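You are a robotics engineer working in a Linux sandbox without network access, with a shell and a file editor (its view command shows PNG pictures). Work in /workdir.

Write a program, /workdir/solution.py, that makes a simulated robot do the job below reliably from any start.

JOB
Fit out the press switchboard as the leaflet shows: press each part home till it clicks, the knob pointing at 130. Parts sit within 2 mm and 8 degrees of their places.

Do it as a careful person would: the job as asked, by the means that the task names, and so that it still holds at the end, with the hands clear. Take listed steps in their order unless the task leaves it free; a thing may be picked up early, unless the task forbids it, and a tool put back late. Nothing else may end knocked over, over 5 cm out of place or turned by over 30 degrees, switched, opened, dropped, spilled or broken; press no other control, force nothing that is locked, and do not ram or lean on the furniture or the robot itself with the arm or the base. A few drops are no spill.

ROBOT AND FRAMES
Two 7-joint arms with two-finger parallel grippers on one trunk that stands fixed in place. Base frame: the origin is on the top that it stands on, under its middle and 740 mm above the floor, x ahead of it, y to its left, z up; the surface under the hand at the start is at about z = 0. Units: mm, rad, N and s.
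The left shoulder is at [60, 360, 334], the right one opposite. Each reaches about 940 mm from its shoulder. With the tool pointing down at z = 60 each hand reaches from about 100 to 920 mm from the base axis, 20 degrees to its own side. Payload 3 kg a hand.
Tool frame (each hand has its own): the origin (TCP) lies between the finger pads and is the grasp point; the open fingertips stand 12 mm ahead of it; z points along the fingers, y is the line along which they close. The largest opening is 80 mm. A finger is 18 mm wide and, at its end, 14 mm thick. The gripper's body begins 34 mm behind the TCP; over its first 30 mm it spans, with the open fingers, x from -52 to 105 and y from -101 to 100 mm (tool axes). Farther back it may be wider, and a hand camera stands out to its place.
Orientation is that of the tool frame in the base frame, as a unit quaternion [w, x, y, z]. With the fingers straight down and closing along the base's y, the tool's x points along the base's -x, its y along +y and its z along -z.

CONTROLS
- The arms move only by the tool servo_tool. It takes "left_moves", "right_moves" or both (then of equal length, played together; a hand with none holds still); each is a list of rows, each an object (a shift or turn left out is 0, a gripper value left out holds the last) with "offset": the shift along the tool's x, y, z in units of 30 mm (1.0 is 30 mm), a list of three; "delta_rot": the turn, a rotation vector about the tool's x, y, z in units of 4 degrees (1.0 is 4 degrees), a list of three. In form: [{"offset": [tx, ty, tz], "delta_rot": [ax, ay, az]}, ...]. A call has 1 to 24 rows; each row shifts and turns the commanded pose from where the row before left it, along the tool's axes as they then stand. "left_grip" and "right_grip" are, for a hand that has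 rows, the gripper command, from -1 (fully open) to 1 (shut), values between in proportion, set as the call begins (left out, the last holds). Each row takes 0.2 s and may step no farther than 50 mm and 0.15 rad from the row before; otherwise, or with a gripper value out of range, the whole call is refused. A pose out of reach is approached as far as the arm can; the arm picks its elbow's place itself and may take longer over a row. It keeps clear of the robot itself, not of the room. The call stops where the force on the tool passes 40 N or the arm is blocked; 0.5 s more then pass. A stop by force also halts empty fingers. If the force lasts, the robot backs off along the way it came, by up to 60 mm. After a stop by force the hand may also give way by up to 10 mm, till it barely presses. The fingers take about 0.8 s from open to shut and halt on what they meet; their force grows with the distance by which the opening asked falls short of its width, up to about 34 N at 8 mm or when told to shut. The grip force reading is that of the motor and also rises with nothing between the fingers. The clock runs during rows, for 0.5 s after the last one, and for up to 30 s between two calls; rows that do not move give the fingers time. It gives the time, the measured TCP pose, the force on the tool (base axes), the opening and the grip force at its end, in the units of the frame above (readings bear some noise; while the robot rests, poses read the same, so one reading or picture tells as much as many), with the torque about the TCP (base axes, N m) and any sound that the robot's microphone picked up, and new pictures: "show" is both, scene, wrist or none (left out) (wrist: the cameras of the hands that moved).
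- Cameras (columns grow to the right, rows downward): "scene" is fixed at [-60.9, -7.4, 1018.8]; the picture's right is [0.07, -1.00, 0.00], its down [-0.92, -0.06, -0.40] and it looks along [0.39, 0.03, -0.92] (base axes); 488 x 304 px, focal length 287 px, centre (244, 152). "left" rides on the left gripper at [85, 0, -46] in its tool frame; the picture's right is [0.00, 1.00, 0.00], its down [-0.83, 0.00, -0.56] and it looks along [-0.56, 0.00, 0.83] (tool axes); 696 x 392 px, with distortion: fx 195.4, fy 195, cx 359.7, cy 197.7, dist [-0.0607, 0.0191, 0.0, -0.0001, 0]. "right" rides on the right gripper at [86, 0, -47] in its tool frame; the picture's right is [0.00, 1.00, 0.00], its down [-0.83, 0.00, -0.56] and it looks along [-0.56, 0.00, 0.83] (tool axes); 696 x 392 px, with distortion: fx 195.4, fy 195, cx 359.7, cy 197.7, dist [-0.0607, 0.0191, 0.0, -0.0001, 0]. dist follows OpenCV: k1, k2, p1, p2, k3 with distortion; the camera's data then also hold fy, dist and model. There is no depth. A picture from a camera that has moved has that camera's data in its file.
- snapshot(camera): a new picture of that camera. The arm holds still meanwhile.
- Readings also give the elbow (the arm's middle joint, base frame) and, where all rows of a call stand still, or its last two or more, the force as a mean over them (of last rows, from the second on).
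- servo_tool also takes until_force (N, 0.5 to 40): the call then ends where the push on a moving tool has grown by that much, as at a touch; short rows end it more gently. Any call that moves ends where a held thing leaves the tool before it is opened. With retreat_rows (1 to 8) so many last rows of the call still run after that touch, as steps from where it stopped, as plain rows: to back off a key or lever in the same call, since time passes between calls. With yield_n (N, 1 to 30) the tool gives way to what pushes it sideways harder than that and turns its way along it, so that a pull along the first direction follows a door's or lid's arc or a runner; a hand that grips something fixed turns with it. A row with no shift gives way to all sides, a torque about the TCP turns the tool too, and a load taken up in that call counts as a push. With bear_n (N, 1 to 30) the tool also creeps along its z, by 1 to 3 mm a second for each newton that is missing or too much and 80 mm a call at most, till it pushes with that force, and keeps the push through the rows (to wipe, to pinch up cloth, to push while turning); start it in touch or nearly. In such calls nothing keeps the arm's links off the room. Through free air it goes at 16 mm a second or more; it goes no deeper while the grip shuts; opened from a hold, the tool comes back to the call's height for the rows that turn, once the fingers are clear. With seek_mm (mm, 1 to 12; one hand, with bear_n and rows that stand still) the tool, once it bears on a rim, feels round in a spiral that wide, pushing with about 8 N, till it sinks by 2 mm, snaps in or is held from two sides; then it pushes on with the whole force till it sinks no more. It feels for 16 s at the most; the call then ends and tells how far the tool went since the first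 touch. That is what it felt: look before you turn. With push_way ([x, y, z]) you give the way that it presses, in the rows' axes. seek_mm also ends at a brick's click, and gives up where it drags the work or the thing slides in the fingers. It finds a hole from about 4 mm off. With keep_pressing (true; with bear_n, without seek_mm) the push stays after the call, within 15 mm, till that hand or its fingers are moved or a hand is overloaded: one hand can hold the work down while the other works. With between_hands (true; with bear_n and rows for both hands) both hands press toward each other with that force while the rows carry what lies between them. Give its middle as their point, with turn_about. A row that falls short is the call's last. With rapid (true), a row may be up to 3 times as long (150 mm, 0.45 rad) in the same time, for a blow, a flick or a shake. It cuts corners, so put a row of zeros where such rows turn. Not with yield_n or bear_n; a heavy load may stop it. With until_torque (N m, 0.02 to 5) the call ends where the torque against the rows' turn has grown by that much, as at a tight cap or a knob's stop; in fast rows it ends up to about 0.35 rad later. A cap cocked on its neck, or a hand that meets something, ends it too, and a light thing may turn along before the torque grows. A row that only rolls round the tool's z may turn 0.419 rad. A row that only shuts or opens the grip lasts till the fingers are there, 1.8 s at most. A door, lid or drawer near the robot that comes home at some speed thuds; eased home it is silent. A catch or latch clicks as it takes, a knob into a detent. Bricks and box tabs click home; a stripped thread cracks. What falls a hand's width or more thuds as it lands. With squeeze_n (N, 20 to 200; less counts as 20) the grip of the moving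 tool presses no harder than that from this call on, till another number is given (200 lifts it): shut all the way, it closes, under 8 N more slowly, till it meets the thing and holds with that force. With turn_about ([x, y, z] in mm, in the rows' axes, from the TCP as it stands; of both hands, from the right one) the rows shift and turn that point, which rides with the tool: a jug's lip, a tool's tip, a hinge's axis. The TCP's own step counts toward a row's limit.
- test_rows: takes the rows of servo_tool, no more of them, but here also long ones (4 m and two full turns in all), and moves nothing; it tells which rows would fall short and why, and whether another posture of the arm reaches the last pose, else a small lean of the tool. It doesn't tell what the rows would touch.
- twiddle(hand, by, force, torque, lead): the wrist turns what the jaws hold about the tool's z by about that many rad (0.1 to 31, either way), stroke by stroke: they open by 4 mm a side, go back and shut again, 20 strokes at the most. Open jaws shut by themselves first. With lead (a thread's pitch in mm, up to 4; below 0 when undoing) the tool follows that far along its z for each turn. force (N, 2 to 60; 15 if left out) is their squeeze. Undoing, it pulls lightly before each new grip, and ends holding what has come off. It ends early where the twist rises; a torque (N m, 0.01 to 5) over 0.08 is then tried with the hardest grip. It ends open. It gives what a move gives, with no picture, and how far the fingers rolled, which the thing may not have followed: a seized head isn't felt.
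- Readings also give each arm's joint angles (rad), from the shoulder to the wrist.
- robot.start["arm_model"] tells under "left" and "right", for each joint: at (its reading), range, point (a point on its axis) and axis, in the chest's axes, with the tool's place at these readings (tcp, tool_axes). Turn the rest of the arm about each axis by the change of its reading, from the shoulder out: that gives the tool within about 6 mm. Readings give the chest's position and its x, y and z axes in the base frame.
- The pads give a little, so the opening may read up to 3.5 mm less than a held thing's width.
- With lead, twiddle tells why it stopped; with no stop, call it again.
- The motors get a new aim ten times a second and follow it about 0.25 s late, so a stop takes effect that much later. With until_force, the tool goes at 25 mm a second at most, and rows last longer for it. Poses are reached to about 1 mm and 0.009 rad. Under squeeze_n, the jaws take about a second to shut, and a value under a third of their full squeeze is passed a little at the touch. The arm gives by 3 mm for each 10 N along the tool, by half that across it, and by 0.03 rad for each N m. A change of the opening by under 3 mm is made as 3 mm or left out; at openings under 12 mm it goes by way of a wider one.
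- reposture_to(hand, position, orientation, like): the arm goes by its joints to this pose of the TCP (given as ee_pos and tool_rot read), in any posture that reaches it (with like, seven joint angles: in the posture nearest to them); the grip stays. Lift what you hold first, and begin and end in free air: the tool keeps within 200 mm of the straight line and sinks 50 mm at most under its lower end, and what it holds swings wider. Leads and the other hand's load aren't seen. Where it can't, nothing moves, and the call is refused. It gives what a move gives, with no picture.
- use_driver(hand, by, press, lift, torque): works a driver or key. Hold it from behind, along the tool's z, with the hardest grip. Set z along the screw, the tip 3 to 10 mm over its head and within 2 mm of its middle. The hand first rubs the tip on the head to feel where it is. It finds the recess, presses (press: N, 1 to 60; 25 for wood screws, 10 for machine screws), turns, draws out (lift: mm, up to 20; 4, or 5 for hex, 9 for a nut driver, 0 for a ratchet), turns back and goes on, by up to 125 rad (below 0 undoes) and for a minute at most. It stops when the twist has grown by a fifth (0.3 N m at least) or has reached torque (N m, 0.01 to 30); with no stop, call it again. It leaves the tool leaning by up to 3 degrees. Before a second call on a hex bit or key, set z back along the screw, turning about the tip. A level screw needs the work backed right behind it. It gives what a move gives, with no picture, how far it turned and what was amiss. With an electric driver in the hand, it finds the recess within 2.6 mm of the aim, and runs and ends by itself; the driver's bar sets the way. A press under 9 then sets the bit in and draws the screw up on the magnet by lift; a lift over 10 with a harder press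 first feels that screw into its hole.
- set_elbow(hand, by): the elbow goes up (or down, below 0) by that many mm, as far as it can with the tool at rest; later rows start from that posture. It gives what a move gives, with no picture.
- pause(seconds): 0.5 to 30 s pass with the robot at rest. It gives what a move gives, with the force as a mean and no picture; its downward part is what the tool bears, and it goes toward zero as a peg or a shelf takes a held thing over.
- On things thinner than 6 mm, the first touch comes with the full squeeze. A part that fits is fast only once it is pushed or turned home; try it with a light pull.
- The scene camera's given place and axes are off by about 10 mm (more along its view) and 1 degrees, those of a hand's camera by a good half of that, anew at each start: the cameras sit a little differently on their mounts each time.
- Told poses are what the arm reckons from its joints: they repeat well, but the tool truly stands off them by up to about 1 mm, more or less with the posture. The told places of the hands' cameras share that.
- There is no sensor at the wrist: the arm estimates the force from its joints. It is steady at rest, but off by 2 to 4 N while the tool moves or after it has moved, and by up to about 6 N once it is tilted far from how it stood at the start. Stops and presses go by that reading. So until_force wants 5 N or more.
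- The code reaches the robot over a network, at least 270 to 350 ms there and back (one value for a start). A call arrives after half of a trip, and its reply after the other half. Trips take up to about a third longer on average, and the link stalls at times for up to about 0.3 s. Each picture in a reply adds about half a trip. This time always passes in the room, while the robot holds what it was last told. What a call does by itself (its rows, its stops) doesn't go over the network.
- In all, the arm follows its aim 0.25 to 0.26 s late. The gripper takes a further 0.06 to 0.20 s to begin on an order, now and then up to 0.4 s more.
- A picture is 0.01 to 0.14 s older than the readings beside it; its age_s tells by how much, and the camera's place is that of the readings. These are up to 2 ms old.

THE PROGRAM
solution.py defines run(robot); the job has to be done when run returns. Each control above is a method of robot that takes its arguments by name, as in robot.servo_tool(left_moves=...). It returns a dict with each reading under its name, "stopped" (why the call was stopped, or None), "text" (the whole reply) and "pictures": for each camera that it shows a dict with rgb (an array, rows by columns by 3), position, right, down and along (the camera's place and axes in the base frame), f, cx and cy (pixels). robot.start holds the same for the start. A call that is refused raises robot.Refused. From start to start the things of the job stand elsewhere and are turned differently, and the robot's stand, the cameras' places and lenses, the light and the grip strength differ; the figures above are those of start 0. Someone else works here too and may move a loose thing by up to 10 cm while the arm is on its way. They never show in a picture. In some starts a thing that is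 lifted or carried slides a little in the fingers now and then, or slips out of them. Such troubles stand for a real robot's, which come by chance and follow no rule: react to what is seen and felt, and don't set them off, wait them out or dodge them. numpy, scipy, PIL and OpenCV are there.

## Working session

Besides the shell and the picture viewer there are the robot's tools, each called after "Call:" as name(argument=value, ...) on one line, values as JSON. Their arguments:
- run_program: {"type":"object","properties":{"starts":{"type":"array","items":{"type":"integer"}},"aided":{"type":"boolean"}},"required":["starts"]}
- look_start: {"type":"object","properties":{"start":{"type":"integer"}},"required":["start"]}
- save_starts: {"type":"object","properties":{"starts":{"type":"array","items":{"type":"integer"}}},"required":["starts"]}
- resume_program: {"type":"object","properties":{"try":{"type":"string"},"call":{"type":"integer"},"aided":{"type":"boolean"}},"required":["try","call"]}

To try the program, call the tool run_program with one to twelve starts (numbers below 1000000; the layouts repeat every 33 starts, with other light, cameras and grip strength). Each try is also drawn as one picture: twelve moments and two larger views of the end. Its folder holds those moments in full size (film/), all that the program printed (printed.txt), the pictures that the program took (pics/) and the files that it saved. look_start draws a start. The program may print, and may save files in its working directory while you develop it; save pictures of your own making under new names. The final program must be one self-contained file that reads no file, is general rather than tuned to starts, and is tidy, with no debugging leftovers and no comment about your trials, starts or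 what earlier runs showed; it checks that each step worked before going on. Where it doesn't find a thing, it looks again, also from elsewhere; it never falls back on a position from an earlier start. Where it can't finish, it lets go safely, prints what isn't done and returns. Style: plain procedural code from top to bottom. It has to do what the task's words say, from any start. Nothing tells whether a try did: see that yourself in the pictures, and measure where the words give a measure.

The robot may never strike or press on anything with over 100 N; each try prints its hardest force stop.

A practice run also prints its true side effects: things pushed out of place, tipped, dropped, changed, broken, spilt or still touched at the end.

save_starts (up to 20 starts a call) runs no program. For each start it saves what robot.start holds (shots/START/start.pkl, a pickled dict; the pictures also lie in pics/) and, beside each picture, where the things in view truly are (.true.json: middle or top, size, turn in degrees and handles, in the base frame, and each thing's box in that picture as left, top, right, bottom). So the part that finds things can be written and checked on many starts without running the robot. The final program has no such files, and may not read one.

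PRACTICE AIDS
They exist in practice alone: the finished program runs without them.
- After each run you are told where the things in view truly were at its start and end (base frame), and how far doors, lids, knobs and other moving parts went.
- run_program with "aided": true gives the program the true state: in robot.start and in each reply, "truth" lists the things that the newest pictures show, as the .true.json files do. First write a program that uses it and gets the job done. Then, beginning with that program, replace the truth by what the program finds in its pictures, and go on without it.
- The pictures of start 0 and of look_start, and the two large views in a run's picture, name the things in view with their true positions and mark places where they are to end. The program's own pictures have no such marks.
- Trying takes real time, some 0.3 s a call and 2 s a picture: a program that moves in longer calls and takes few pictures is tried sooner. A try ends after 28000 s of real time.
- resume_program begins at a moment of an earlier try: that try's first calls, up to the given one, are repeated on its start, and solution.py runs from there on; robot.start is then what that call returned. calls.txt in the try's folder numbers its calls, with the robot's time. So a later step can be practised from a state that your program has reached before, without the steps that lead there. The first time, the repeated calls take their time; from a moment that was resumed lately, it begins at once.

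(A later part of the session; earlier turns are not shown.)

```bash
cd /workdir; cat dev/p1_geom.py dev/p2_models.py
```

```text
"""Fit out the press switchboard: two fuse carriers, relay, timer, two lamps, knob and cover.

The hand cameras are calibrated on the switchboard. Then, in the leaflet's order, each part is located by
fitting its shape to pictures, taken in a grip that lets it be turned upright, measured again in the hand,
felt into its socket, pressed home and checked. A part that no grip can bring there is first laid down anew.
Lengths are in mm, angles in rad, poses are 4 x 4 matrices.
"""
import functools
import itertools

import cv2
import numpy as np
from scipy.spatial import ConvexHull, cKDTree
from scipy.spatial.transform import Rotation

HANDS = ("left", "right")
UP = np.array([0.0, 0.0, 1.0])


# ---------------------------------------------------------------- poses

def unit(v):
    v = np.asarray(v, float)
    return v / np.maximum(np.linalg.norm(v, axis=-1, keepdims=True), 1e-12)


def turn(vector):
    return Rotation.from_rotvec(vector).as_matrix()


def turn_vector(rot):
    return Rotation.from_matrix(rot).as_rotvec()


def about(axis, angle):
    """Turns about x (0), y (1) or z (2), for one angle or an array of them."""
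    c, s = np.cos(angle), np.sin(angle)
    i, j = (axis + 1) % 3, (axis + 2) % 3
    rot = np.zeros(np.shape(angle) + (3, 3))
    rot[..., axis, axis] = 1
    rot[..., i, i], rot[..., i, j], rot[..., j, i], rot[..., j, j] = c, -s, s, c
    return rot


def pose(position=(0, 0, 0), rot=None):
    out = np.eye(4)
    out[:3, 3] = position
    if rot is not None:
        out[:3, :3] = rot
    return out


def inverse(a):
    return pose(-a[:3, :3].T @ a[:3, 3], a[:3, :3].T)


def carry(a, points):
    return np.asarray(points, float) @ a[:3, :3].T + a[:3, 3]


def shifted(a, by):
    return pose(a[:3, 3] + by, a[:3, :3])


def nudged(frame, change, centre):
    """A pose after a shift and a turn about a centre, both given in the base axes."""
    rot = turn(change[3:])
    return pose(centre + rot @ (frame[:3, 3] - centre) + change[:3], rot @ frame[:3, :3])


def gap(a, b):
    """Distance and angle between two poses."""
    return np.linalg.norm(a[:3, 3] - b[:3, 3]), np.linalg.norm(turn_vector(a[:3, :3].T @ b[:3, :3]))


def lattice(*axes):
    return np.array(list(itertools.product(*axes)), float)


def block(low, high, frame=None):
    """A box-shaped obstacle: its pose and half sizes."""
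    low, high = np.array(low, float), np.array(high, float)
    middle = pose((low + high) / 2)
    return (middle if frame is None else frame @ middle), (high - low) / 2


def clearance(points, blocks, radii=0.0, far=60.0):
    """For point sets (..., n, 3), the least distance of each set from the blocks, up to far."""
    flat = points.reshape(-1, 3).astype(np.float32)
    reach = far + np.max(radii)
    least = np.full(len(flat), reach, np.float32)
    low, high = flat.min(0) - reach, flat.max(0) + reach
    for frame, half in blocks:
        span = np.abs(frame[:3, :3]) @ half
        if np.any(frame[:3, 3] - span > high) or np.any(frame[:3, 3] + span < low):
            continue
        local = frame[:3, :3].T.astype(np.float32) @ flat.T
        local -= (frame[:3, 3] @ frame[:3, :3]).astype(np.float32)[:, None]
        over = np.abs(local) - half.astype(np.float32)[:, None]
        inside = np.minimum(over.max(0), 0)
        np.maximum(over, 0, out=over)
        np.minimum(least, np.sqrt((over * over).sum(0)) + inside, out=least)
    return np.minimum((least.reshape(points.shape[:-1]) - radii).min(-1), far)


# ---------------------------------------------------------------- shapes

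def solid(points, colour):
    """A convex solid of one colour."""
    hull = ConvexHull(points)
    points = np.asarray(points, float)[hull.vertices]
    middle = (points.min(0) + points.max(0)) / 2
    return {"points": points, "planes": np.unique(hull.equations.round(5), axis=0), "colour": colour,
            "middle": middle, "radius": np.linalg.norm(points - middle, axis=1).max()}


def box(x, y, z0, z1, colour, at=(0, 0), edge=0.0):
    """A box of x by y between two heights, its edges rounded by edge."""
    core = lattice((edge - x / 2, x / 2 - edge), (edge - y / 2, y / 2 - edge), (z0 + edge, z1 - edge))
    bulge = unit([way for way in lattice(*[(-1, 0, 1)] * 3) if way.any()]) * edge * 1.03
    return solid((core[:, None] + bulge).reshape(-1, 3) + [*at, 0], colour)


def prism(outline, z0, z1, colour, at=(0, 0)):
    return solid([[x + at[0], y + at[1], z] for x, y in outline for z in (z0, z1)], colour)


def lathe(profile, colour, at=(0, 0), sides=24):
    """A round solid from (diameter, height) pairs."""
    angles = np.arange(sides) * 2 * np.pi / sides
    grow = 2 / (1 + np.cos(np.pi / sides))
    return solid([[at[0] + grow * d / 2 * np.cos(a), at[1] + grow * d / 2 * np.sin(a), z]
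                  for d, z in profile for a in angles], colour)


def bevelled(x, y, cut=3.5):
    return [(sx * (x / 2 - a), sy * (y / 2 - cut + a)) for sx in (-1, 1) for sy in (-1, 1) for a in (0, cut)]


def pins(places):
    return [lathe([(3.6, 0), (3.6, -10), (2.4, -11)], "brass", at, 8) for at in places]


def lamp(colour):
    return [lathe([(22, 0), (20.3, 13.5), (18, 16.5), (13, 18)], colour), lathe([(12.2, 0), (12.2, -9.5), (10, -11)], "brass")]


# Each part in its own frame: the origin on the face that it sits on, the axes those of the switchboard.
RELAY_PINS, TIMER_PINS = [(10, 8), (10, -8), (-10, 0)], [(12, 13), (12, -13), (-12, 6), (-12, -6)]
SHAPES = {
    "fuse": [box(60, 24, 0, 8, "white", edge=1.5), box(44, 14.4, 5, 26, "white", edge=2.5)]
    + [box(9.6, 2.2, -11, 0, "brass", (x, 0), 0.6) for x in (-19, 19)],
    "relay": [box(36, 30, 0, 42, "orange", edge=2), prism([(10.5, 0), (-8.5, 9), (-8.5, -9)], 41.5, 42.4, "white"),
              box(0.7, 24, 15, 27, "label", (-17.9, 0))] + pins(RELAY_PINS),
    "timer": [box(44, 44, 0, 56, "blue", edge=2), lathe([(33, 55.5), (33, 56.3)], "white"),
              prism([(15.7, 0), (-0.8, 2.9), (-0.8, -2.9)], 56, 56.5, "red"), box(0.7, 36, 22, 34, "label", (-21.9, 0))]
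    + pins(TIMER_PINS),
    "red lamp": lamp("red"),
    "green lamp": lamp("green"),
    "knob": [lathe([(32, 0.2), (32, 12), (30, 18.5), (28, 19.7)], "black"), lathe([(27, 19), (27, 20)], "face"),
             lathe([(31, 0), (31, 1)], "face"), box(11.7, 2.6, 19, 20.3, "white", (7.8, 0)),
             lathe([(6.6, -0.1), (6.6, 1)], "hole", sides=12)],
    "cover": [box(29, 59, 0, 22, "yellow", edge=0.6)]}
ROUND = ("red lamp", "green lamp", "knob")
HULLS = {kind: solid(np.vstack([shape["points"] for shape in shapes]), None) for kind, shapes in SHAPES.items()}
# How each part shows from afar: its hue, the height of its middle and its area.
LOOKS = {"fuse": ("grey", 21, 1150), "relay": ("orange", 25, 1650), "timer": ("blue", 34, 2400),
         "red lamp": ("red", 18, 350), "green lamp": ("green", 18, 400), "knob": ("grey", 17, 520),
         "cover": ("yellow", 23, 1900)}
# The directions, in a part's own frame, that point down when it lies on a flat top.
SIDES = [(1, 0, 0), (-1, 0, 0), (0, 1, 0), (0, -1, 0)]
RESTS = {"fuse": [(0, 0.961, 0.276), (0, -0.961, 0.276), (0, 0, 1)], "relay": SIDES + [(0, 0, 1)],
         "timer": SIDES + [(0, 0, 1), (0, 0, -1)], "red lamp": [(0.998, 0, 0.07), (0, 0, 1)],
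         "green lamp": [(0.998, 0, 0.07), (0, 0, 1)], "knob": [(1, 0, 0), (0, 0, 1), (0, 0, -1)],
         "cover": SIDES + [(0, 0, 1), (0, 0, -1)]}

# The switchboard's frame lies on the table under its middle. The seats stand in the leaflet's order.
SEATS = [("fuse", (40, 62, 66)), ("fuse", (40, 112, 66)), ("relay", (45, -10, 66)), ("timer", (45, -92, 66)),
         ("red lamp", (-48, 112, 65)), ("green lamp", (-48, 62, 65)), ("knob", (-52, -10, 55)),
         ("cover", (-52, -92, 52))]
MAT_TOP, STAND_TOP, PANEL_TOP, SOCKET_TOP = 12.0, 26.0, 52.0, 66.0
STANDS = [(36, 30, (60, 300)), (44, 44, (60, 210)), (64, 26, (-55, 205)), (64, 26, (-55, 270)),
          (24, 24, (-65, -200)), (24, 24, (-65, -260))]
SLOTS = [(40 + x, y) for y in (62, 112) for x in (-19, 19)]
HOLES = [(45 + x, y - 10) for x, y in RELAY_PINS] + [(45 + x, y - 92) for x, y in TIMER_PINS]
PANEL = box(190, 280, MAT_TOP - 1, PANEL_TOP, "panel", edge=3)
FITTINGS = ([prism(bevelled(68, 28), PANEL_TOP, SOCKET_TOP, "white", (40, y)) for y in (62, 112)]
            + [prism(bevelled(42, 36), PANEL_TOP, SOCKET_TOP, "brown", (45, -10)),
               prism(bevelled(50, 50), PANEL_TOP, SOCKET_TOP, "brown", (45, -92)),
               box(21.5, 50, PANEL_TOP, 66, "white", (-52, -92), 1),
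               lathe([(6, PANEL_TOP), (6, 64.5)], "brass", (-52, -10))]
            + [lathe([(24, PANEL_TOP), (24, 65)], "panel", (-48, y)) for y in (62, 112)])
MARKS = ([box(10.5, 3, 65.5, 66.1, "hole", at) for at in SLOTS]
         + [lathe([(4, 65.5), (4, 66.1)], "hole", at, 10) for at in HOLES]
         + [lathe([(13.6, 64.5), (13.6, 65.4)], "hole", (-48, y)) for y in (62, 112)]
         + [lathe([(15.6, PANEL_TOP), (15.6, 54.2)], "brass", (-52, -10))]
         + [lathe([(8.2, 66), (8.2, 67.6)], "brass", (-52, y - 92), 12) for y in (-16, 0, 16)])
SWITCHBOARD = [PANEL] + FITTINGS + MARKS
UNDERLAY = [box(280, 760, 0, MAT_TOP, "mat")] + [box(x, y, MAT_TOP, STAND_TOP, "wood", at) for x, y, at in STANDS]
LEAFLET = solid(carry(pose([142, 0, 0], about(1, np.radians(27))), lattice((0, 5), (-480, 60), (0, 300))), "label")
TRAY = (-158, 490, 0), (188, 835, 41)
SHORTS = [((190, 205, 0), (380, 245, 48)), ((150, 242, 0), (380, 290, 74)), ((147, 285, 0), (380, 350, 90)),
          ((166, 345, 0), (380, 405, 96)), ((198, 345, 0), (380, 465, 120))]


def middle_of(kind, at):
    return carry(at, HULLS[kind]["middle"])


def rest_ways(kind, down):
    """The part's resting directions; those of a round part turned toward a given one."""
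    spin = about(2, np.arctan2(down[1], down[0]) if kind in ROUND else 0.0)
    return unit(RESTS[kind]) @ spin.T


def ground_under(board, place):
    on_mat = np.all(np.abs(carry(inverse(board), place)[:2]) < [140, 380])
    return carry(board, carry(inverse(board), place) * [1, 1, 0] + [0, 0, MAT_TOP * on_mat])[2]


def laid(kind, rot, down, place, ground):
    """The pose nearest to rot in which a direction of the part points down, its middle over a place on the ground."""
    rot = Rotation.align_vectors([-UP], [rot @ down])[0].as_matrix() @ rot
    origin = place - rot @ HULLS[kind]["middle"]
    return pose([origin[0], origin[1], ground + (HULLS[kind]["points"] @ down).max()], rot)


def bounds(shape, frame):
    return block(shape["points"].min(0), shape["points"].max(0), frame)


def part_blocks(kind, at):
    return [bounds(shape, at) for shape in SHAPES[kind] if np.ptp(shape["points"], axis=0).min() > 1.5]


def obstacles(job, without=None, give=0):
    """Blocks for the bench, the camera's post, the wall with its shelf and all that stands on the bench.

    The shorts, being soft, may be taken to give way by some mm.
    """
    blocks = [block([-300, -1500, -60], [900, 1500, 0]), block([-110, -45, 0], [85, 45, 120]),
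              block([-200, -25, 0], [10, 35, 1100])]
    if job["board"] is None:
        return blocks + [block([150, -1500, 0], [900, 1500, 130]), block([540, -1500, 0], [900, 1500, 270]),
                         block([670, -1500, 0], [900, 1500, 900]), block([360, -1500, 665], [900, 1500, 900])]
    board = job["board"]
    blocks += [block([355, -1500, 0], [500, 1500, 1200], board), block([50, -510, 665], [400, 510, 1000], board),
               block([-900, -1500, 0], [500, -1150, 1200], board)]
    bracket = board @ pose([150, 0, 667], about(1, np.radians(35)))
    blocks += [block([0, y - 30, -10], [280, y + 30, 100], bracket) for y in (-378, 378)]
    blocks += [bounds(shape, board) for shape in UNDERLAY + [PANEL] + FITTINGS]
    leaflet = board @ pose([142, 0, 0], about(1, np.radians(27)))
    blocks += [block([0, -480, 0], [60, 60, 300], leaflet), block(*TRAY, board)]
    blocks += [block(np.add(low, [give, 0, 0]), high - give * UP, board) for low, high in SHORTS]
    for part in job["parts"]:
        if part is not without and part["pose"] is not None:
            blocks += part_blocks(part["kind"], part["pose"])
    return blocks


def airspace(job):
    """The obstacles for moves through the air: also a layer in which a loose part might lie anywhere."""
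    return obstacles(job) + [block([-300, -1500, -60], [900, 1500, 75])]
```

```bash
cd /workdir; cat dev/p4_vision.py
```

```text
# ---------------------------------------------------------------- pictures

TONES = {"panel": (1.66, 0, 0.03), "white": (1.78, 0, 0.02), "label": (1.7, 0.02, 0.04), "mat": (1.49, -0.27, 0),
         "wood": (1.57, 0.28, 0.04), "brown": (1.44, 0.3, -0.03), "brass": (1.5, 0.65, 0.3), "hole": (1.05, 0.08, 0),
         "orange": (1.49, 0.87, 0.14), "blue": (1.5, -0.62, -0.05), "red": (1.4, 0.88, -0.48), "hand": (1.6, 0, 0),
         "green": (1.42, -0.25, 0.7), "black": (1.25, 0, 0), "face": (1.42, 0, 0), "yellow": (1.55, 1.0, 0.55)}
# Gloss fades a colour along a curve in the plane of the two hue axes.
HUES = {"mat": [(-0.33, 0), (-0.17, 0)], "wood": [(0.17, 0.03), (0.3, 0.02), (0.42, 0.09)],
        "grey": [(-0.02, 0.01), (0.02, 0.04)], "cloth": [(-0.22, -0.1), (-0.4, -0.15)],
        "orange": [(0.3, -0.09), (0.65, 0.03), (1.4, 0.4)], "yellow": [(0.42, 0.2), (1.4, 0.85)],
        "red": [(0.2, -0.2), (0.9, -0.5), (1.3, -0.45)], "green": [(-0.12, 0.25), (-0.2, 0.6), (-0.5, 1.0)],
        "blue": [(-0.47, -0.07), (-1.0, 0)]}
TAKEN_FOR = {"grey": ("panel", "white", "black", "face", "hole", "brown"), "orange": ("brown",), "yellow": ("brass",)}
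TONE_AXES = np.array([[0.12, 0.12, 0.12], [0.7, 0, -0.7], [-0.5, 1, -0.5]], np.float32).T
TABLE = box(780, 1600, -30, 0, "wood", (-25, 270))
FINGER = [solid(lattice((-9, 9), (0, 14), (-6, 12)), "hand"),
          solid(np.vstack([lattice((-9.5, 9.5), (0, 15), [-6]), lattice((-10.5, 10.5), (12, 26), [-25])]), "hand"),
          solid(np.vstack([lattice((-11, 11), (12, 27), [-25]), lattice((-11, 11), (0, 27), [-36])]), "hand")]
PALM = box(38, 206, -115, -32, "hand")


def tone(rgb):
    """Brightness (given little weight), red against blue and green against both, on a log scale."""
    return np.log(np.asarray(rgb, np.float32) + 8) @ TONE_AXES


def told_camera(picture):
    axes = np.column_stack([picture["right"], picture["down"], picture["along"]])
    return pose(picture["position"], turn(turn_vector(axes)))


def take_view(job, hand):
    picture = job["robot"].snapshot(camera=hand)["pictures"][hand]
    told = shifted(told_camera(picture), job["shift"][hand])
    view = {"hand": hand, "rgb": picture["rgb"].astype(np.float32), "told": told, "tool": told @ job["camera to tool"][hand],
            "width": opening(job, hand), "bend": picture["dist"][:2],
            "focal": np.array([picture["f"], picture["fy"]]), "centre": np.array([picture["cx"], picture["cy"]])}
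    keep_view(job, view)  # DEV
    return view


def camera_of(job, view):
    return view["told"] @ job["mount"][view["hand"]]


def bend(view, flat):
    square = np.minimum((flat * flat).sum(-1, keepdims=True), 6)
    return 1 + view["bend"][0] * square + view["bend"][1] * square * square


def project(view, camera, points):
    local = (np.asarray(points, float) - camera[:3, 3]) @ camera[:3, :3]
    flat = local[..., :2] / np.maximum(local[..., 2:], 1)
    return flat * bend(view, flat) * view["focal"] + view["centre"]


def rays_through(view, camera, pixels):
    flat = seen = (pixels - view["centre"]) / view["focal"]
    for _ in range(6):
        flat = seen / bend(view, flat)
    return unit(np.concatenate([flat, np.ones_like(flat[..., :1])], -1)) @ camera[:3, :3].T


def in_picture(view, pixels, margin=2):
    return np.all((pixels > margin) & (pixels < np.array(view["rgb"].shape[1::-1]) - 1 - margin), axis=-1)


def sample(image, pixels):
    return cv2.remap(image, np.clip(pixels, -9, 9999).astype(np.float32), None, cv2.INTER_LINEAR,
                     borderMode=cv2.BORDER_REPLICATE)


def hand_in(view):
    """The solids of the hand that carries the camera."""
    return [([PALM], view["tool"])] + [
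        (FINGER, view["tool"] @ pose([0, side * view["width"] / 2, 0], about(2, (side < 0) * np.pi))) for side in (-1, 1)]


def cast(groups, eye, rays):
    """For each ray, the distance to the first solid that it meets and that solid's number (-1 for none)."""
    depth, hit, first = np.full(len(rays), np.inf), np.full(len(rays), -1), 0
    for shapes, frame in groups:
        start, ways = (eye - frame[:3, 3]) @ frame[:3, :3], rays @ frame[:3, :3]
        towards = np.array([shape["middle"] for shape in shapes]) - start
        spare = (towards ** 2).sum(1) - [shape["radius"] ** 2 for shape in shapes]
        close = np.maximum(towards @ ways.T, 0) ** 2 > spare[:, None]
        for k in np.nonzero(close.any(1))[0]:
            which, planes = np.nonzero(close[k])[0], shapes[k]["planes"]
            rate = planes[:, :3] @ ways[which].T + 1e-12
            reach = -(planes[:, :3] @ start + planes[:, 3])[:, None] / rate
            enter, leave = np.where(rate < 0, reach, -np.inf).max(0), np.where(rate > 0, reach, np.inf).min(0)
            nearer = (enter < leave) & (enter > 0) & (enter < depth[which])
            depth[which[nearer]], hit[which[nearer]] = enter[nearer], first + k
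        first += len(shapes)
    return depth, hit


# ---------------------------------------------------------------- fitting shapes to edges

def outline(view, camera, shapes, frame, others, spacing):
    """Points on the visible outlines of some solids, with the change of tone that is expected across them."""
    found = []
    for number, shape in enumerate(shapes):
        points = carry(frame, shape["points"])
        local = (points - camera[:3, 3]) @ camera[:3, :3]
        if local[:, 2].min() < 10:
            continue
        flat = local[:, :2] / local[:, 2:] * view["focal"]
        order = cv2.convexHull(flat.astype(np.float32), returnPoints=False)[:, 0]
        order = np.append(order, order[0])
        run = np.append(0, np.cumsum(np.linalg.norm(np.diff(flat[order], axis=0), axis=1)))
        count = int(np.clip(run[-1] / spacing, 8, 120))
        marks = (np.arange(count) + 0.5) * run[-1] / count
        side = np.searchsorted(run, marks) - 1
        share = ((marks - run[side]) / (run[side + 1] - run[side]))[:, None]
        a, b = points[order[side]], points[order[side + 1]]
        found.append(np.column_stack([a + (b - a) * share, unit(b - a), np.full((count, 2), (number, run[-1] / count))]))
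    found = np.vstack(found) if found else np.zeros((0, 8))
    points, number = found[:, :3], found[:, 6].astype(int)
    pixels = project(view, camera, points)
    normals = unit(project(view, camera, points + 0.05 * found[:, 3:6]) - pixels)[:, ::-1] * [1, -1]
    groups = [(shapes, frame)] + hand_in(view) + others
    colours = np.array([shape["colour"] for solids, _ in groups for shape in solids] + ["wood"])
    probes = pixels + normals * np.array([-0.6, 1.2, -3.5, 3.5])[:, None, None]
    depth, hit = (v.reshape(4, -1) for v in cast(groups, camera[:3, 3], rays_through(view, camera, probes).reshape(-1, 3)))
    distance = np.linalg.norm(points - camera[:3, 3], axis=1)
    covered = (colours[hit] == "hand") & (depth < distance + 3)
    keep = (hit[0] == number) & (colours[hit[1]] != colours[number]) & ~covered.any(0) & in_picture(view, pixels, 4)
    keep &= (depth[1] > distance - 4) & (colours[hit[1]] != "hand")
    tones = np.array([TONES[colour] for colour in colours])
    behind = tones[hit[1]]
    if len(points):
        behind = np.where(hit[1][:, None] < 0, tone(sample(view["rgb"], (pixels + 6 * normals)[None])[0]), behind)
    return {"points": points[keep], "pixels": pixels[keep], "normals": normals[keep], "number": number[keep],
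            "length": found[keep, 7], "change": (tones[number] - behind)[keep]}


def find_edges(view, edge, reach):
    """How far out along each normal the expected edge is found, and how clearly (0 to 1)."""
    steps = np.arange(-2 * reach - 4, 2 * reach + 4.1) / 2
    along = edge["normals"][:, None, ::-1] * [0.7, -0.7]
    places = edge["pixels"][:, None] + edge["normals"][:, None] * steps[:, None]
    profile = (sample(view["rgb"], places + along) + sample(view["rgb"], places - along)) / 2
    tones = tone(profile)
    change, drop = tones[:, :-4] - tones[:, 4:], np.linalg.norm(profile[:, :-4] - profile[:, 4:], axis=2)
    size = np.linalg.norm(change, axis=2)
    likeness = np.maximum((change * unit(edge["change"])[:, None]).sum(2) / (size + 1e-6), 0)
    peak = (drop[:, 1:-1] >= drop[:, :-2]) & (drop[:, 1:-1] >= drop[:, 2:])
    clear = (likeness * size / (size + 0.04 + 0.1 * np.linalg.norm(edge["change"], axis=1)[:, None]))[:, 1:-1] * peak
    best = (clear * np.exp(-0.35 * (steps[3:-3] / reach) ** 2)).argmax(1)
    before, at, after = np.take_along_axis(drop, best[:, None] + np.arange(3), 1).T
    fine = np.clip((after - before) / np.maximum(2 * (2 * at - before - after), 1e-3), -0.5, 0.5)
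    return steps[3:-3][best] + fine / 2, clear[np.arange(len(best)), best]


def fit(job, views, shapes, frame, others, reaches, spread=np.diag([30, 30, 30, 1, 1, 1]), prior=None, calibrate=False):
    """Move some solids onto their edges in the views, searching so many pixels wide in each round.

    The pose is drawn toward the prior; the columns of spread are the shifts and turns by which it may be off.
    With calibrate, the camera's mount is corrected too. Returns the pose, the share of the outline that
    was found and the evidence for the fit.
    """
    prior = frame if prior is None else prior
    slips = np.zeros((len(views), 3))
    size = 12 + 3 * len(views)
    for reach in reaches:
        rows, errors, clarity, lengths = [np.zeros((0, size))], [[]], [[]], [[]]
        for k, view in enumerate(views):
            camera = shifted(camera_of(job, view), slips[k])
            edge = outline(view, camera, shapes, frame, others, 2 + reach / 3)
            if not len(edge["points"]):
                continue
            offset, clear = find_edges(view, edge, reach)
            moved = project(view, camera, edge["points"][:, None] + 0.1 * np.eye(3)) - edge["pixels"][:, None]
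            slope = (moved * edge["normals"][:, None]).sum(2) / 0.1
            row = np.zeros((len(offset), size))
            row[:, :3], row[:, 3:6] = slope, np.cross(edge["points"] - frame[:3, 3], slope)
            if calibrate:
                row[:, 6:9] = -slope @ camera[:3, :3]
                row[:, 9:12] = -np.cross(edge["points"] - camera[:3, 3], slope) @ camera[:3, :3]
            row[:, 12 + 3 * k:15 + 3 * k] = -slope
            for pile, values in ((rows, row), (errors, offset), (clarity, clear), (lengths, edge["length"])):
                pile.append(values)
        rows, errors, clarity, lengths = (np.concatenate(pile) for pile in (rows, errors, clarity, lengths))
        mount = job["mount"][views[0]["hand"]]
        ties = np.diag([0] * 6 + [1 / 7, 1 / 7, 1 / 14, 80, 80, 80] + [1 / 0.4] * slips.size)
        ties[:6, :6] = np.linalg.inv(spread)
        strayed = ties @ np.concatenate([frame[:3, 3] - prior[:3, 3], turn_vector(frame[:3, :3] @ prior[:3, :3].T),
                                         mount[:3, 3], turn_vector(mount[:3, :3]), slips.ravel()])
        change = np.zeros(size)
        for tolerance in np.maximum(reach * np.array([0.6, 0.4, 0.3, 0.2, 0.15]), 0.5):
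            weight = lengths * clarity / (1 + ((errors - rows @ change) / tolerance) ** 2) ** 2
            change = np.linalg.solve(rows.T @ (rows * weight[:, None]) + ties.T @ ties,
                                     rows.T @ (errors * weight) - ties.T @ strayed)
        frame = nudged(frame, change[:6], frame[:3, 3])
        slips += change[12:].reshape(-1, 3)
        if calibrate:
            job["mount"][views[0]["hand"]] = mount @ pose(change[6:9], turn(change[9:12]))
    agreed = clarity * np.exp(-((errors - rows @ change) / 1.0) ** 2)
    return frame, (agreed * lengths).sum() / (lengths.sum() + 20), ((agreed - 0.3) * lengths).sum()


# ---------------------------------------------------------------- the switchboard

def spot_board(job, view):
    """The switchboard's rough pose, by matching its look from above to a picture, and how well it matches."""
    grid = lattice(np.arange(-120, 121, 4), np.arange(-168, 169, 4), [0]).reshape(61, 85, 3)
    shapes = SWITCHBOARD + UNDERLAY + [TABLE]
    eye = np.array([0, 0, 1e4])
    hit = cast([(shapes, pose())], eye, unit(grid.reshape(-1, 3) - eye))[1]
    pattern = np.array([TONES[shape["colour"]] for shape in shapes], np.float32)[hit].reshape(grid.shape)
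    tones, camera = tone(cv2.GaussianBlur(view["rgb"], (0, 0), 1)), camera_of(job, view)
    steps = np.arange(-640, 641, 4.0)
    field = np.stack([*np.meshgrid(steps, steps, indexing="ij"), np.zeros((len(steps),) * 2)], -1)
    found = []
    for yaw in np.radians(np.arange(-40, 41, 2)):
        frame = pose([camera[0, 3], camera[1, 3], PANEL_TOP], about(2, yaw))
        match = cv2.matchTemplate(sample(tones, project(view, camera, carry(frame, field))), pattern, cv2.TM_CCOEFF_NORMED)
        row, column = np.unravel_index(match.argmax(), match.shape)
        found.append((match.max(), pose(carry(frame, field[row + 30, column + 42]) * [1, 1, 0], frame[:3, :3])))
    return max(found, key=lambda entry: entry[0])[::-1]


# ---------------------------------------------------------------- finding the parts

def bench_of(job):
    """The bench with all that is fixed to it, as groups of solids."""
    return [(SWITCHBOARD + UNDERLAY + [TABLE, LEAFLET], job["board"])]


def scenery(job, without):
    return bench_of(job) + [(SHAPES[part["kind"]], part["pose"]) for part in job["parts"]
                                  if part["pose"] is not None and part is not without]


def seen_at(job, view, pixels, groups):
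    """The colour and the place in the switchboard's frame of what the known things would show at some pixels."""
    camera, groups = camera_of(job, view), groups + hand_in(view)
    rays = rays_through(view, camera, pixels)
    depth, hit = cast(groups, camera[:3, 3], rays)
    colours = np.array([shape["colour"] for shapes, _ in groups for shape in shapes] + ["hand"])[hit]
    return colours, carry(inverse(job["board"]), camera[:3, 3] + rays * np.minimum(depth, 5000)[:, None])


def hue_mask(job, view, hues):
    """Where a picture has one of these hues, once its colour cast is taken from the mat, bench and panel."""
    if "hue" not in view:
        tones = tone(cv2.GaussianBlur(view["rgb"], (0, 0), 0.8))
        pixels = lattice(*(np.arange(4, size, 8) for size in tones.shape[1::-1]))
        colours, places = seen_at(job, view, pixels, bench_of(job))
        plain = np.isin(colours, ("mat", "wood", "panel")) & np.all(np.abs(places[:, :2] - [-30, 0]) < [190, 460], 1)
        columns, rows = pixels[plain].astype(int).T
        if plain.any():
            tones -= np.median(tones[rows, columns] - [TONES[colour] for colour in colours[plain]], axis=0)
        curves = [np.vstack([np.linspace(a, b, 25) for a, b in zip(way, way[1:])]) for way in HUES.values()]
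        cells = lattice(np.arange(150), np.arange(150)) / 50 - 1.5
        table = np.argmin([cKDTree(curve).query(cells)[0] for curve in curves], axis=0).reshape(150, 150)
        index = np.clip(np.round((tones[..., 1:] + 1.5) * 50), 0, 149).astype(int)
        view["hue"], view["brightness"] = table[index[..., 0], index[..., 1]], tones[..., 0]
        view["hue"][(view["hue"] == list(HUES).index("cloth")) & (view["brightness"] > 1.5)] = list(HUES).index("blue")
    return np.isin(view["hue"], [list(HUES).index(hue) for hue in hues])


def patches(job, view, part, hues):
    """The pixels of each patch of some hues that no known thing explains."""
    darkest, brightest = {"fuse": (1.3, 3), "knob": (0, 1.7)}.get(part["kind"], (0, 3))
    mask = hue_mask(job, view, hues) & (view["brightness"] > darkest) & (view["brightness"] < brightest)
    mask = cv2.morphologyEx(mask.astype(np.uint8), cv2.MORPH_OPEN, np.ones((3, 3), np.uint8))
    pixels = np.argwhere(mask)[:, ::-1]
    colours, places = seen_at(job, view, pixels, scenery(job, part))
    known = np.isin(colours, ["hand", "label", *hues, *(colour for hue in hues for colour in TAKEN_FOR.get(hue, ()))])
    known |= np.any(np.abs(places[:, :2] - [-10, 0]) > [340, 620], axis=1)
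    mask[pixels[known, 1], pixels[known, 0]] = 0
    pixels = pixels[~known]
    labels = cv2.connectedComponents(cv2.dilate(mask, np.ones((3, 3), np.uint8)))[1][pixels[:, 1], pixels[:, 0]]
    return [pixels[labels == label] for label in np.nonzero(np.bincount(labels) > 14)[0]]


def sightings(job, views, part):
    """Places where the views agree on something of the part's colour and size, each with a score, best first."""
    hue, height, area = LOOKS[part["kind"]]
    found = []
    for number, view in enumerate(views):
        camera = camera_of(job, view)
        for pixels in patches(job, view, part, [hue]):
            ray, right, down = rays_through(view, camera, pixels.mean(0) + [[0, 0], [1, 0], [0, 1]])
            distance = (camera[2, 3] - height) / max(-ray[2], 0.05)
            misfit = np.log(len(pixels) * np.linalg.norm(np.cross(right - ray, down - ray)) * distance ** 2 / area) / 0.6
            filled = len(pixels) / (np.pi * cv2.minEnclosingCircle(pixels.astype(np.float32))[1] ** 2)
            quality = np.exp(-misfit ** 2 / 2) * min(1, filled / (0.6 if part["kind"] in ROUND else 0.3)) ** 2
            if hue == "grey":
                brightness = np.median(view["brightness"][pixels[:, 1], pixels[:, 0]])
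                quality *= (brightness > 1.54) == (part["kind"] == "fuse")
            if quality > 0.1:
                found.append([*(camera[:3, 3] + ray * distance), quality, number])
    found, places = np.array(found).reshape(-1, 5), []
    for place in found[:, :3]:
        votes = np.zeros((len(views), 2))
        for number, view in enumerate(views):
            camera, own = camera_of(job, view), found[found[:, 4] == number]
            pixel = project(view, camera, place[None])
            weight = min(1, 300 / np.linalg.norm(place - camera[:3, 3])) ** 2 * (unit(camera[:3, 3] - place)[2])
            vote = (own[:, 3] * np.exp(-(np.linalg.norm(own[:, :3] - place, axis=1) / (12 + height)) ** 2)).max(initial=0)
            hidden = seen_at(job, view, pixel, bench_of(job))[0][0] not in ("mat", "wood")
            votes[number] = vote, weight * (vote > 0.1 or (in_picture(view, pixel, 12)[0] and not hidden))
        places.append((votes[:, 0] @ votes[:, 1] / (votes[:, 1].sum() + 0.3), place))
    places.sort(key=lambda entry: -entry[0])
    return [(score, place) for k, (score, place) in enumerate(places)
            if all(np.linalg.norm(place - better) > 32 for _, better in places[:k])]


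def touching_planes(job, views, part, place):
    """Planes (normal, offset) through the cameras that touch the part's patch near a place."""
    planes = []
    for view in views:
        camera = camera_of(job, view)
        distance = np.linalg.norm(place - camera[:3, 3])
        ahead = (place - camera[:3, 3]) / distance
        hues = [LOOKS[part["kind"]][0]] + ["yellow"] * ("lamp" in part["kind"])
        rays = [rays_through(view, camera, pixels) for pixels in patches(job, view, part, hues)]
        spreads = [np.linalg.norm(ray - ahead, axis=1) * distance / HULLS[part["kind"]]["radius"] for ray in rays]
        weights = [np.exp(-spread ** 2).sum() for spread in spreads]
        rays = [ray[spread < 1.5] for ray, spread, weight in zip(rays, spreads, weights) if weight > max(5, max(weights) / 4)]
        rays = np.vstack(rays + [np.zeros((0, 3))])
        if len(rays):
            sides = np.array([turn(ahead * a) @ unit(np.cross(ahead, [1, 0.3, 0])) for a in np.arange(16) * np.pi / 8])
            normals = unit(sides - ((rays @ sides.T) / (rays @ ahead)[:, None]).max(0)[:, None] * ahead)
            planes.append(np.column_stack([normals, normals @ camera[:3, 3]]))
    return planes


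def rough_poses(kind, planes, count):
    """Different poses in which the part's coloured body touches the planes best."""
    body = [shape["points"] for shape in SHAPES[kind] if shape["colour"] == SHAPES[kind][0]["colour"] or "lamp" in kind]
    points = solid(np.vstack(body), None)["points"].astype(np.float32)
    heights = np.linspace(-1, 1, 400)
    axes = about(2, np.arange(400) * np.pi * (3 - 5 ** 0.5)) @ about(1, np.arccos(heights))
    spins = about(2, np.zeros(1) if kind in ROUND else np.arange(18) * np.pi / 18)
    rots = (axes[:, None] @ spins).reshape(-1, 3, 3)
    normals = planes[:, :3]
    room = planes[:, 3] - np.array([((normal @ rots).astype(np.float32) @ points.T).max(1) for normal in normals]).T
    weight = np.ones_like(room)
    for _ in range(5):
        system = np.einsum("rm,mij->rij", weight, normals[:, :, None] * normals[:, None]) + 1e-6 * np.eye(3)
        places = np.linalg.solve(system, ((weight * room) @ normals)[..., None])[..., 0]
        weight = 1 / (1 + ((places @ normals.T - room) / 2) ** 2)
    cost, found = -np.log(weight).sum(1), []
    for _ in range(count):
        best = cost.argmin()
        found.append(pose(places[best], rots[best]))
        for variant in lookalikes(kind, found[-1]):
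            alike = (rots * variant[:3, :3]).sum(1)
            cost[alike[:, 2] > 0.93 if kind in ROUND else alike.sum(1) > 2.85] = np.inf
    return found


def lookalikes(kind, at):
    """Poses in which the part's body has the same outline."""
    middle = pose(SHAPES[kind][0]["middle"])
    flips = (0, np.pi) if kind in ("relay", "timer", "knob", "cover") else (0,)
    spins = np.arange(4) * np.pi / 2 if kind == "timer" else (0,) if kind in ROUND else (0, np.pi)
    return [at @ middle @ pose(rot=about(0, flip) @ about(2, spin)) @ inverse(middle) for flip in flips for spin in spins]


def pointer_turned(job, views, at):
    """The knob's pose, turned about its axis so that its pointer lies on the brightest streak of its top."""
    angles = np.radians(np.arange(0, 360, 2))
    streaks = carry(at, lattice(np.arange(4, 14), (0, -3.2, 3.2), [20]) @ about(2, angles).transpose(0, 2, 1))
    score = np.zeros(len(angles))
    for view in views:
        camera = camera_of(job, view)
        facing = max(0, unit(camera[:3, 3] - carry(at, [0, 0, 20])) @ at[:3, 2])
        values = tone(sample(view["rgb"], project(view, camera, streaks)))[..., 0].reshape(len(angles), -1, 3)
        score += facing * np.median(values[..., 0] - values[..., 1:].max(2), axis=1)
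    return at @ pose(rot=about(2, angles[score.argmax()]))


def resting_poses(board, kind, at):
    """The poses in which the part could lie flat where it is, the most alike first."""
    ways, middle = rest_ways(kind, -at[2, :3]), middle_of(kind, at)
    return [laid(kind, at[:3, :3], way, middle, ground_under(board, middle)) for way in ways[np.argsort(ways @ at[2, :3])]]


def settled_fit(job, views, part, at, reaches):
    """A fit of the whole part, held flat on the ground unless the edges show that it leans."""
    kind, others = part["kind"], scenery(job, part)
    free = fit(job, views, SHAPES[kind], at, others, reaches)
    flat = resting_poses(job["board"], kind, free[0])[0]
    if gap(flat, free[0])[1] > 0.2 or abs(middle_of(kind, flat)[2] - middle_of(kind, free[0])[2]) > 1.9:
        return free
    flat = fit(job, views, SHAPES[kind], flat, others, (2, 2), np.diag([30, 30, 0.5, 0.004, 0.004, 1]))
    return (*flat[:2], max(flat[2], free[2]) + 8) if flat[1] > free[1] - 0.04 else free


def pose_from_views(job, views, part, place, guess=None):
    """The part's pose near a place or a guess, from two or more views, and the share of its outline that they confirm."""
    kind, others = part["kind"], scenery(job, part)
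    planes = touching_planes(job, views, part, place)
    starts = rough_poses(kind, np.vstack(planes), 6) if len(planes) > 1 else []
    if kind in ROUND and starts:
        starts += resting_poses(job["board"], kind, starts[0])
    plain = SHAPES[kind][:{"relay": 1, "timer": 1, "knob": 3}.get(kind)]
    rough = [fit(job, views, plain, at, others, (5, 3, 2)) for at in starts]
    if guess is not None:
        rough.append(fit(job, views, plain, guess, others, (10, 7, 5, 3, 2)))
    if not rough:
        return None, 0
    rough.sort(key=lambda result: -result[2])
    options = [at for result in rough[:5 if kind == "knob" else 1] for at in lookalikes(kind, result[0])]
    if kind == "knob":
        options = [pointer_turned(job, views, at) for at in options]
    if kind in ("fuse", "cover"):
        options = [max(options, key=lambda at: at[2, 2])]
    results = sorted((settled_fit(job, views, part, at, (2, 2)) for at in options), key=lambda result: -result[2])
    job["dev"] = [round(r[2]) for r in results if r is results[0] or gap(r[0], results[0][0])[1] > 0.4]  # DEV
    return results[0][:2]
```

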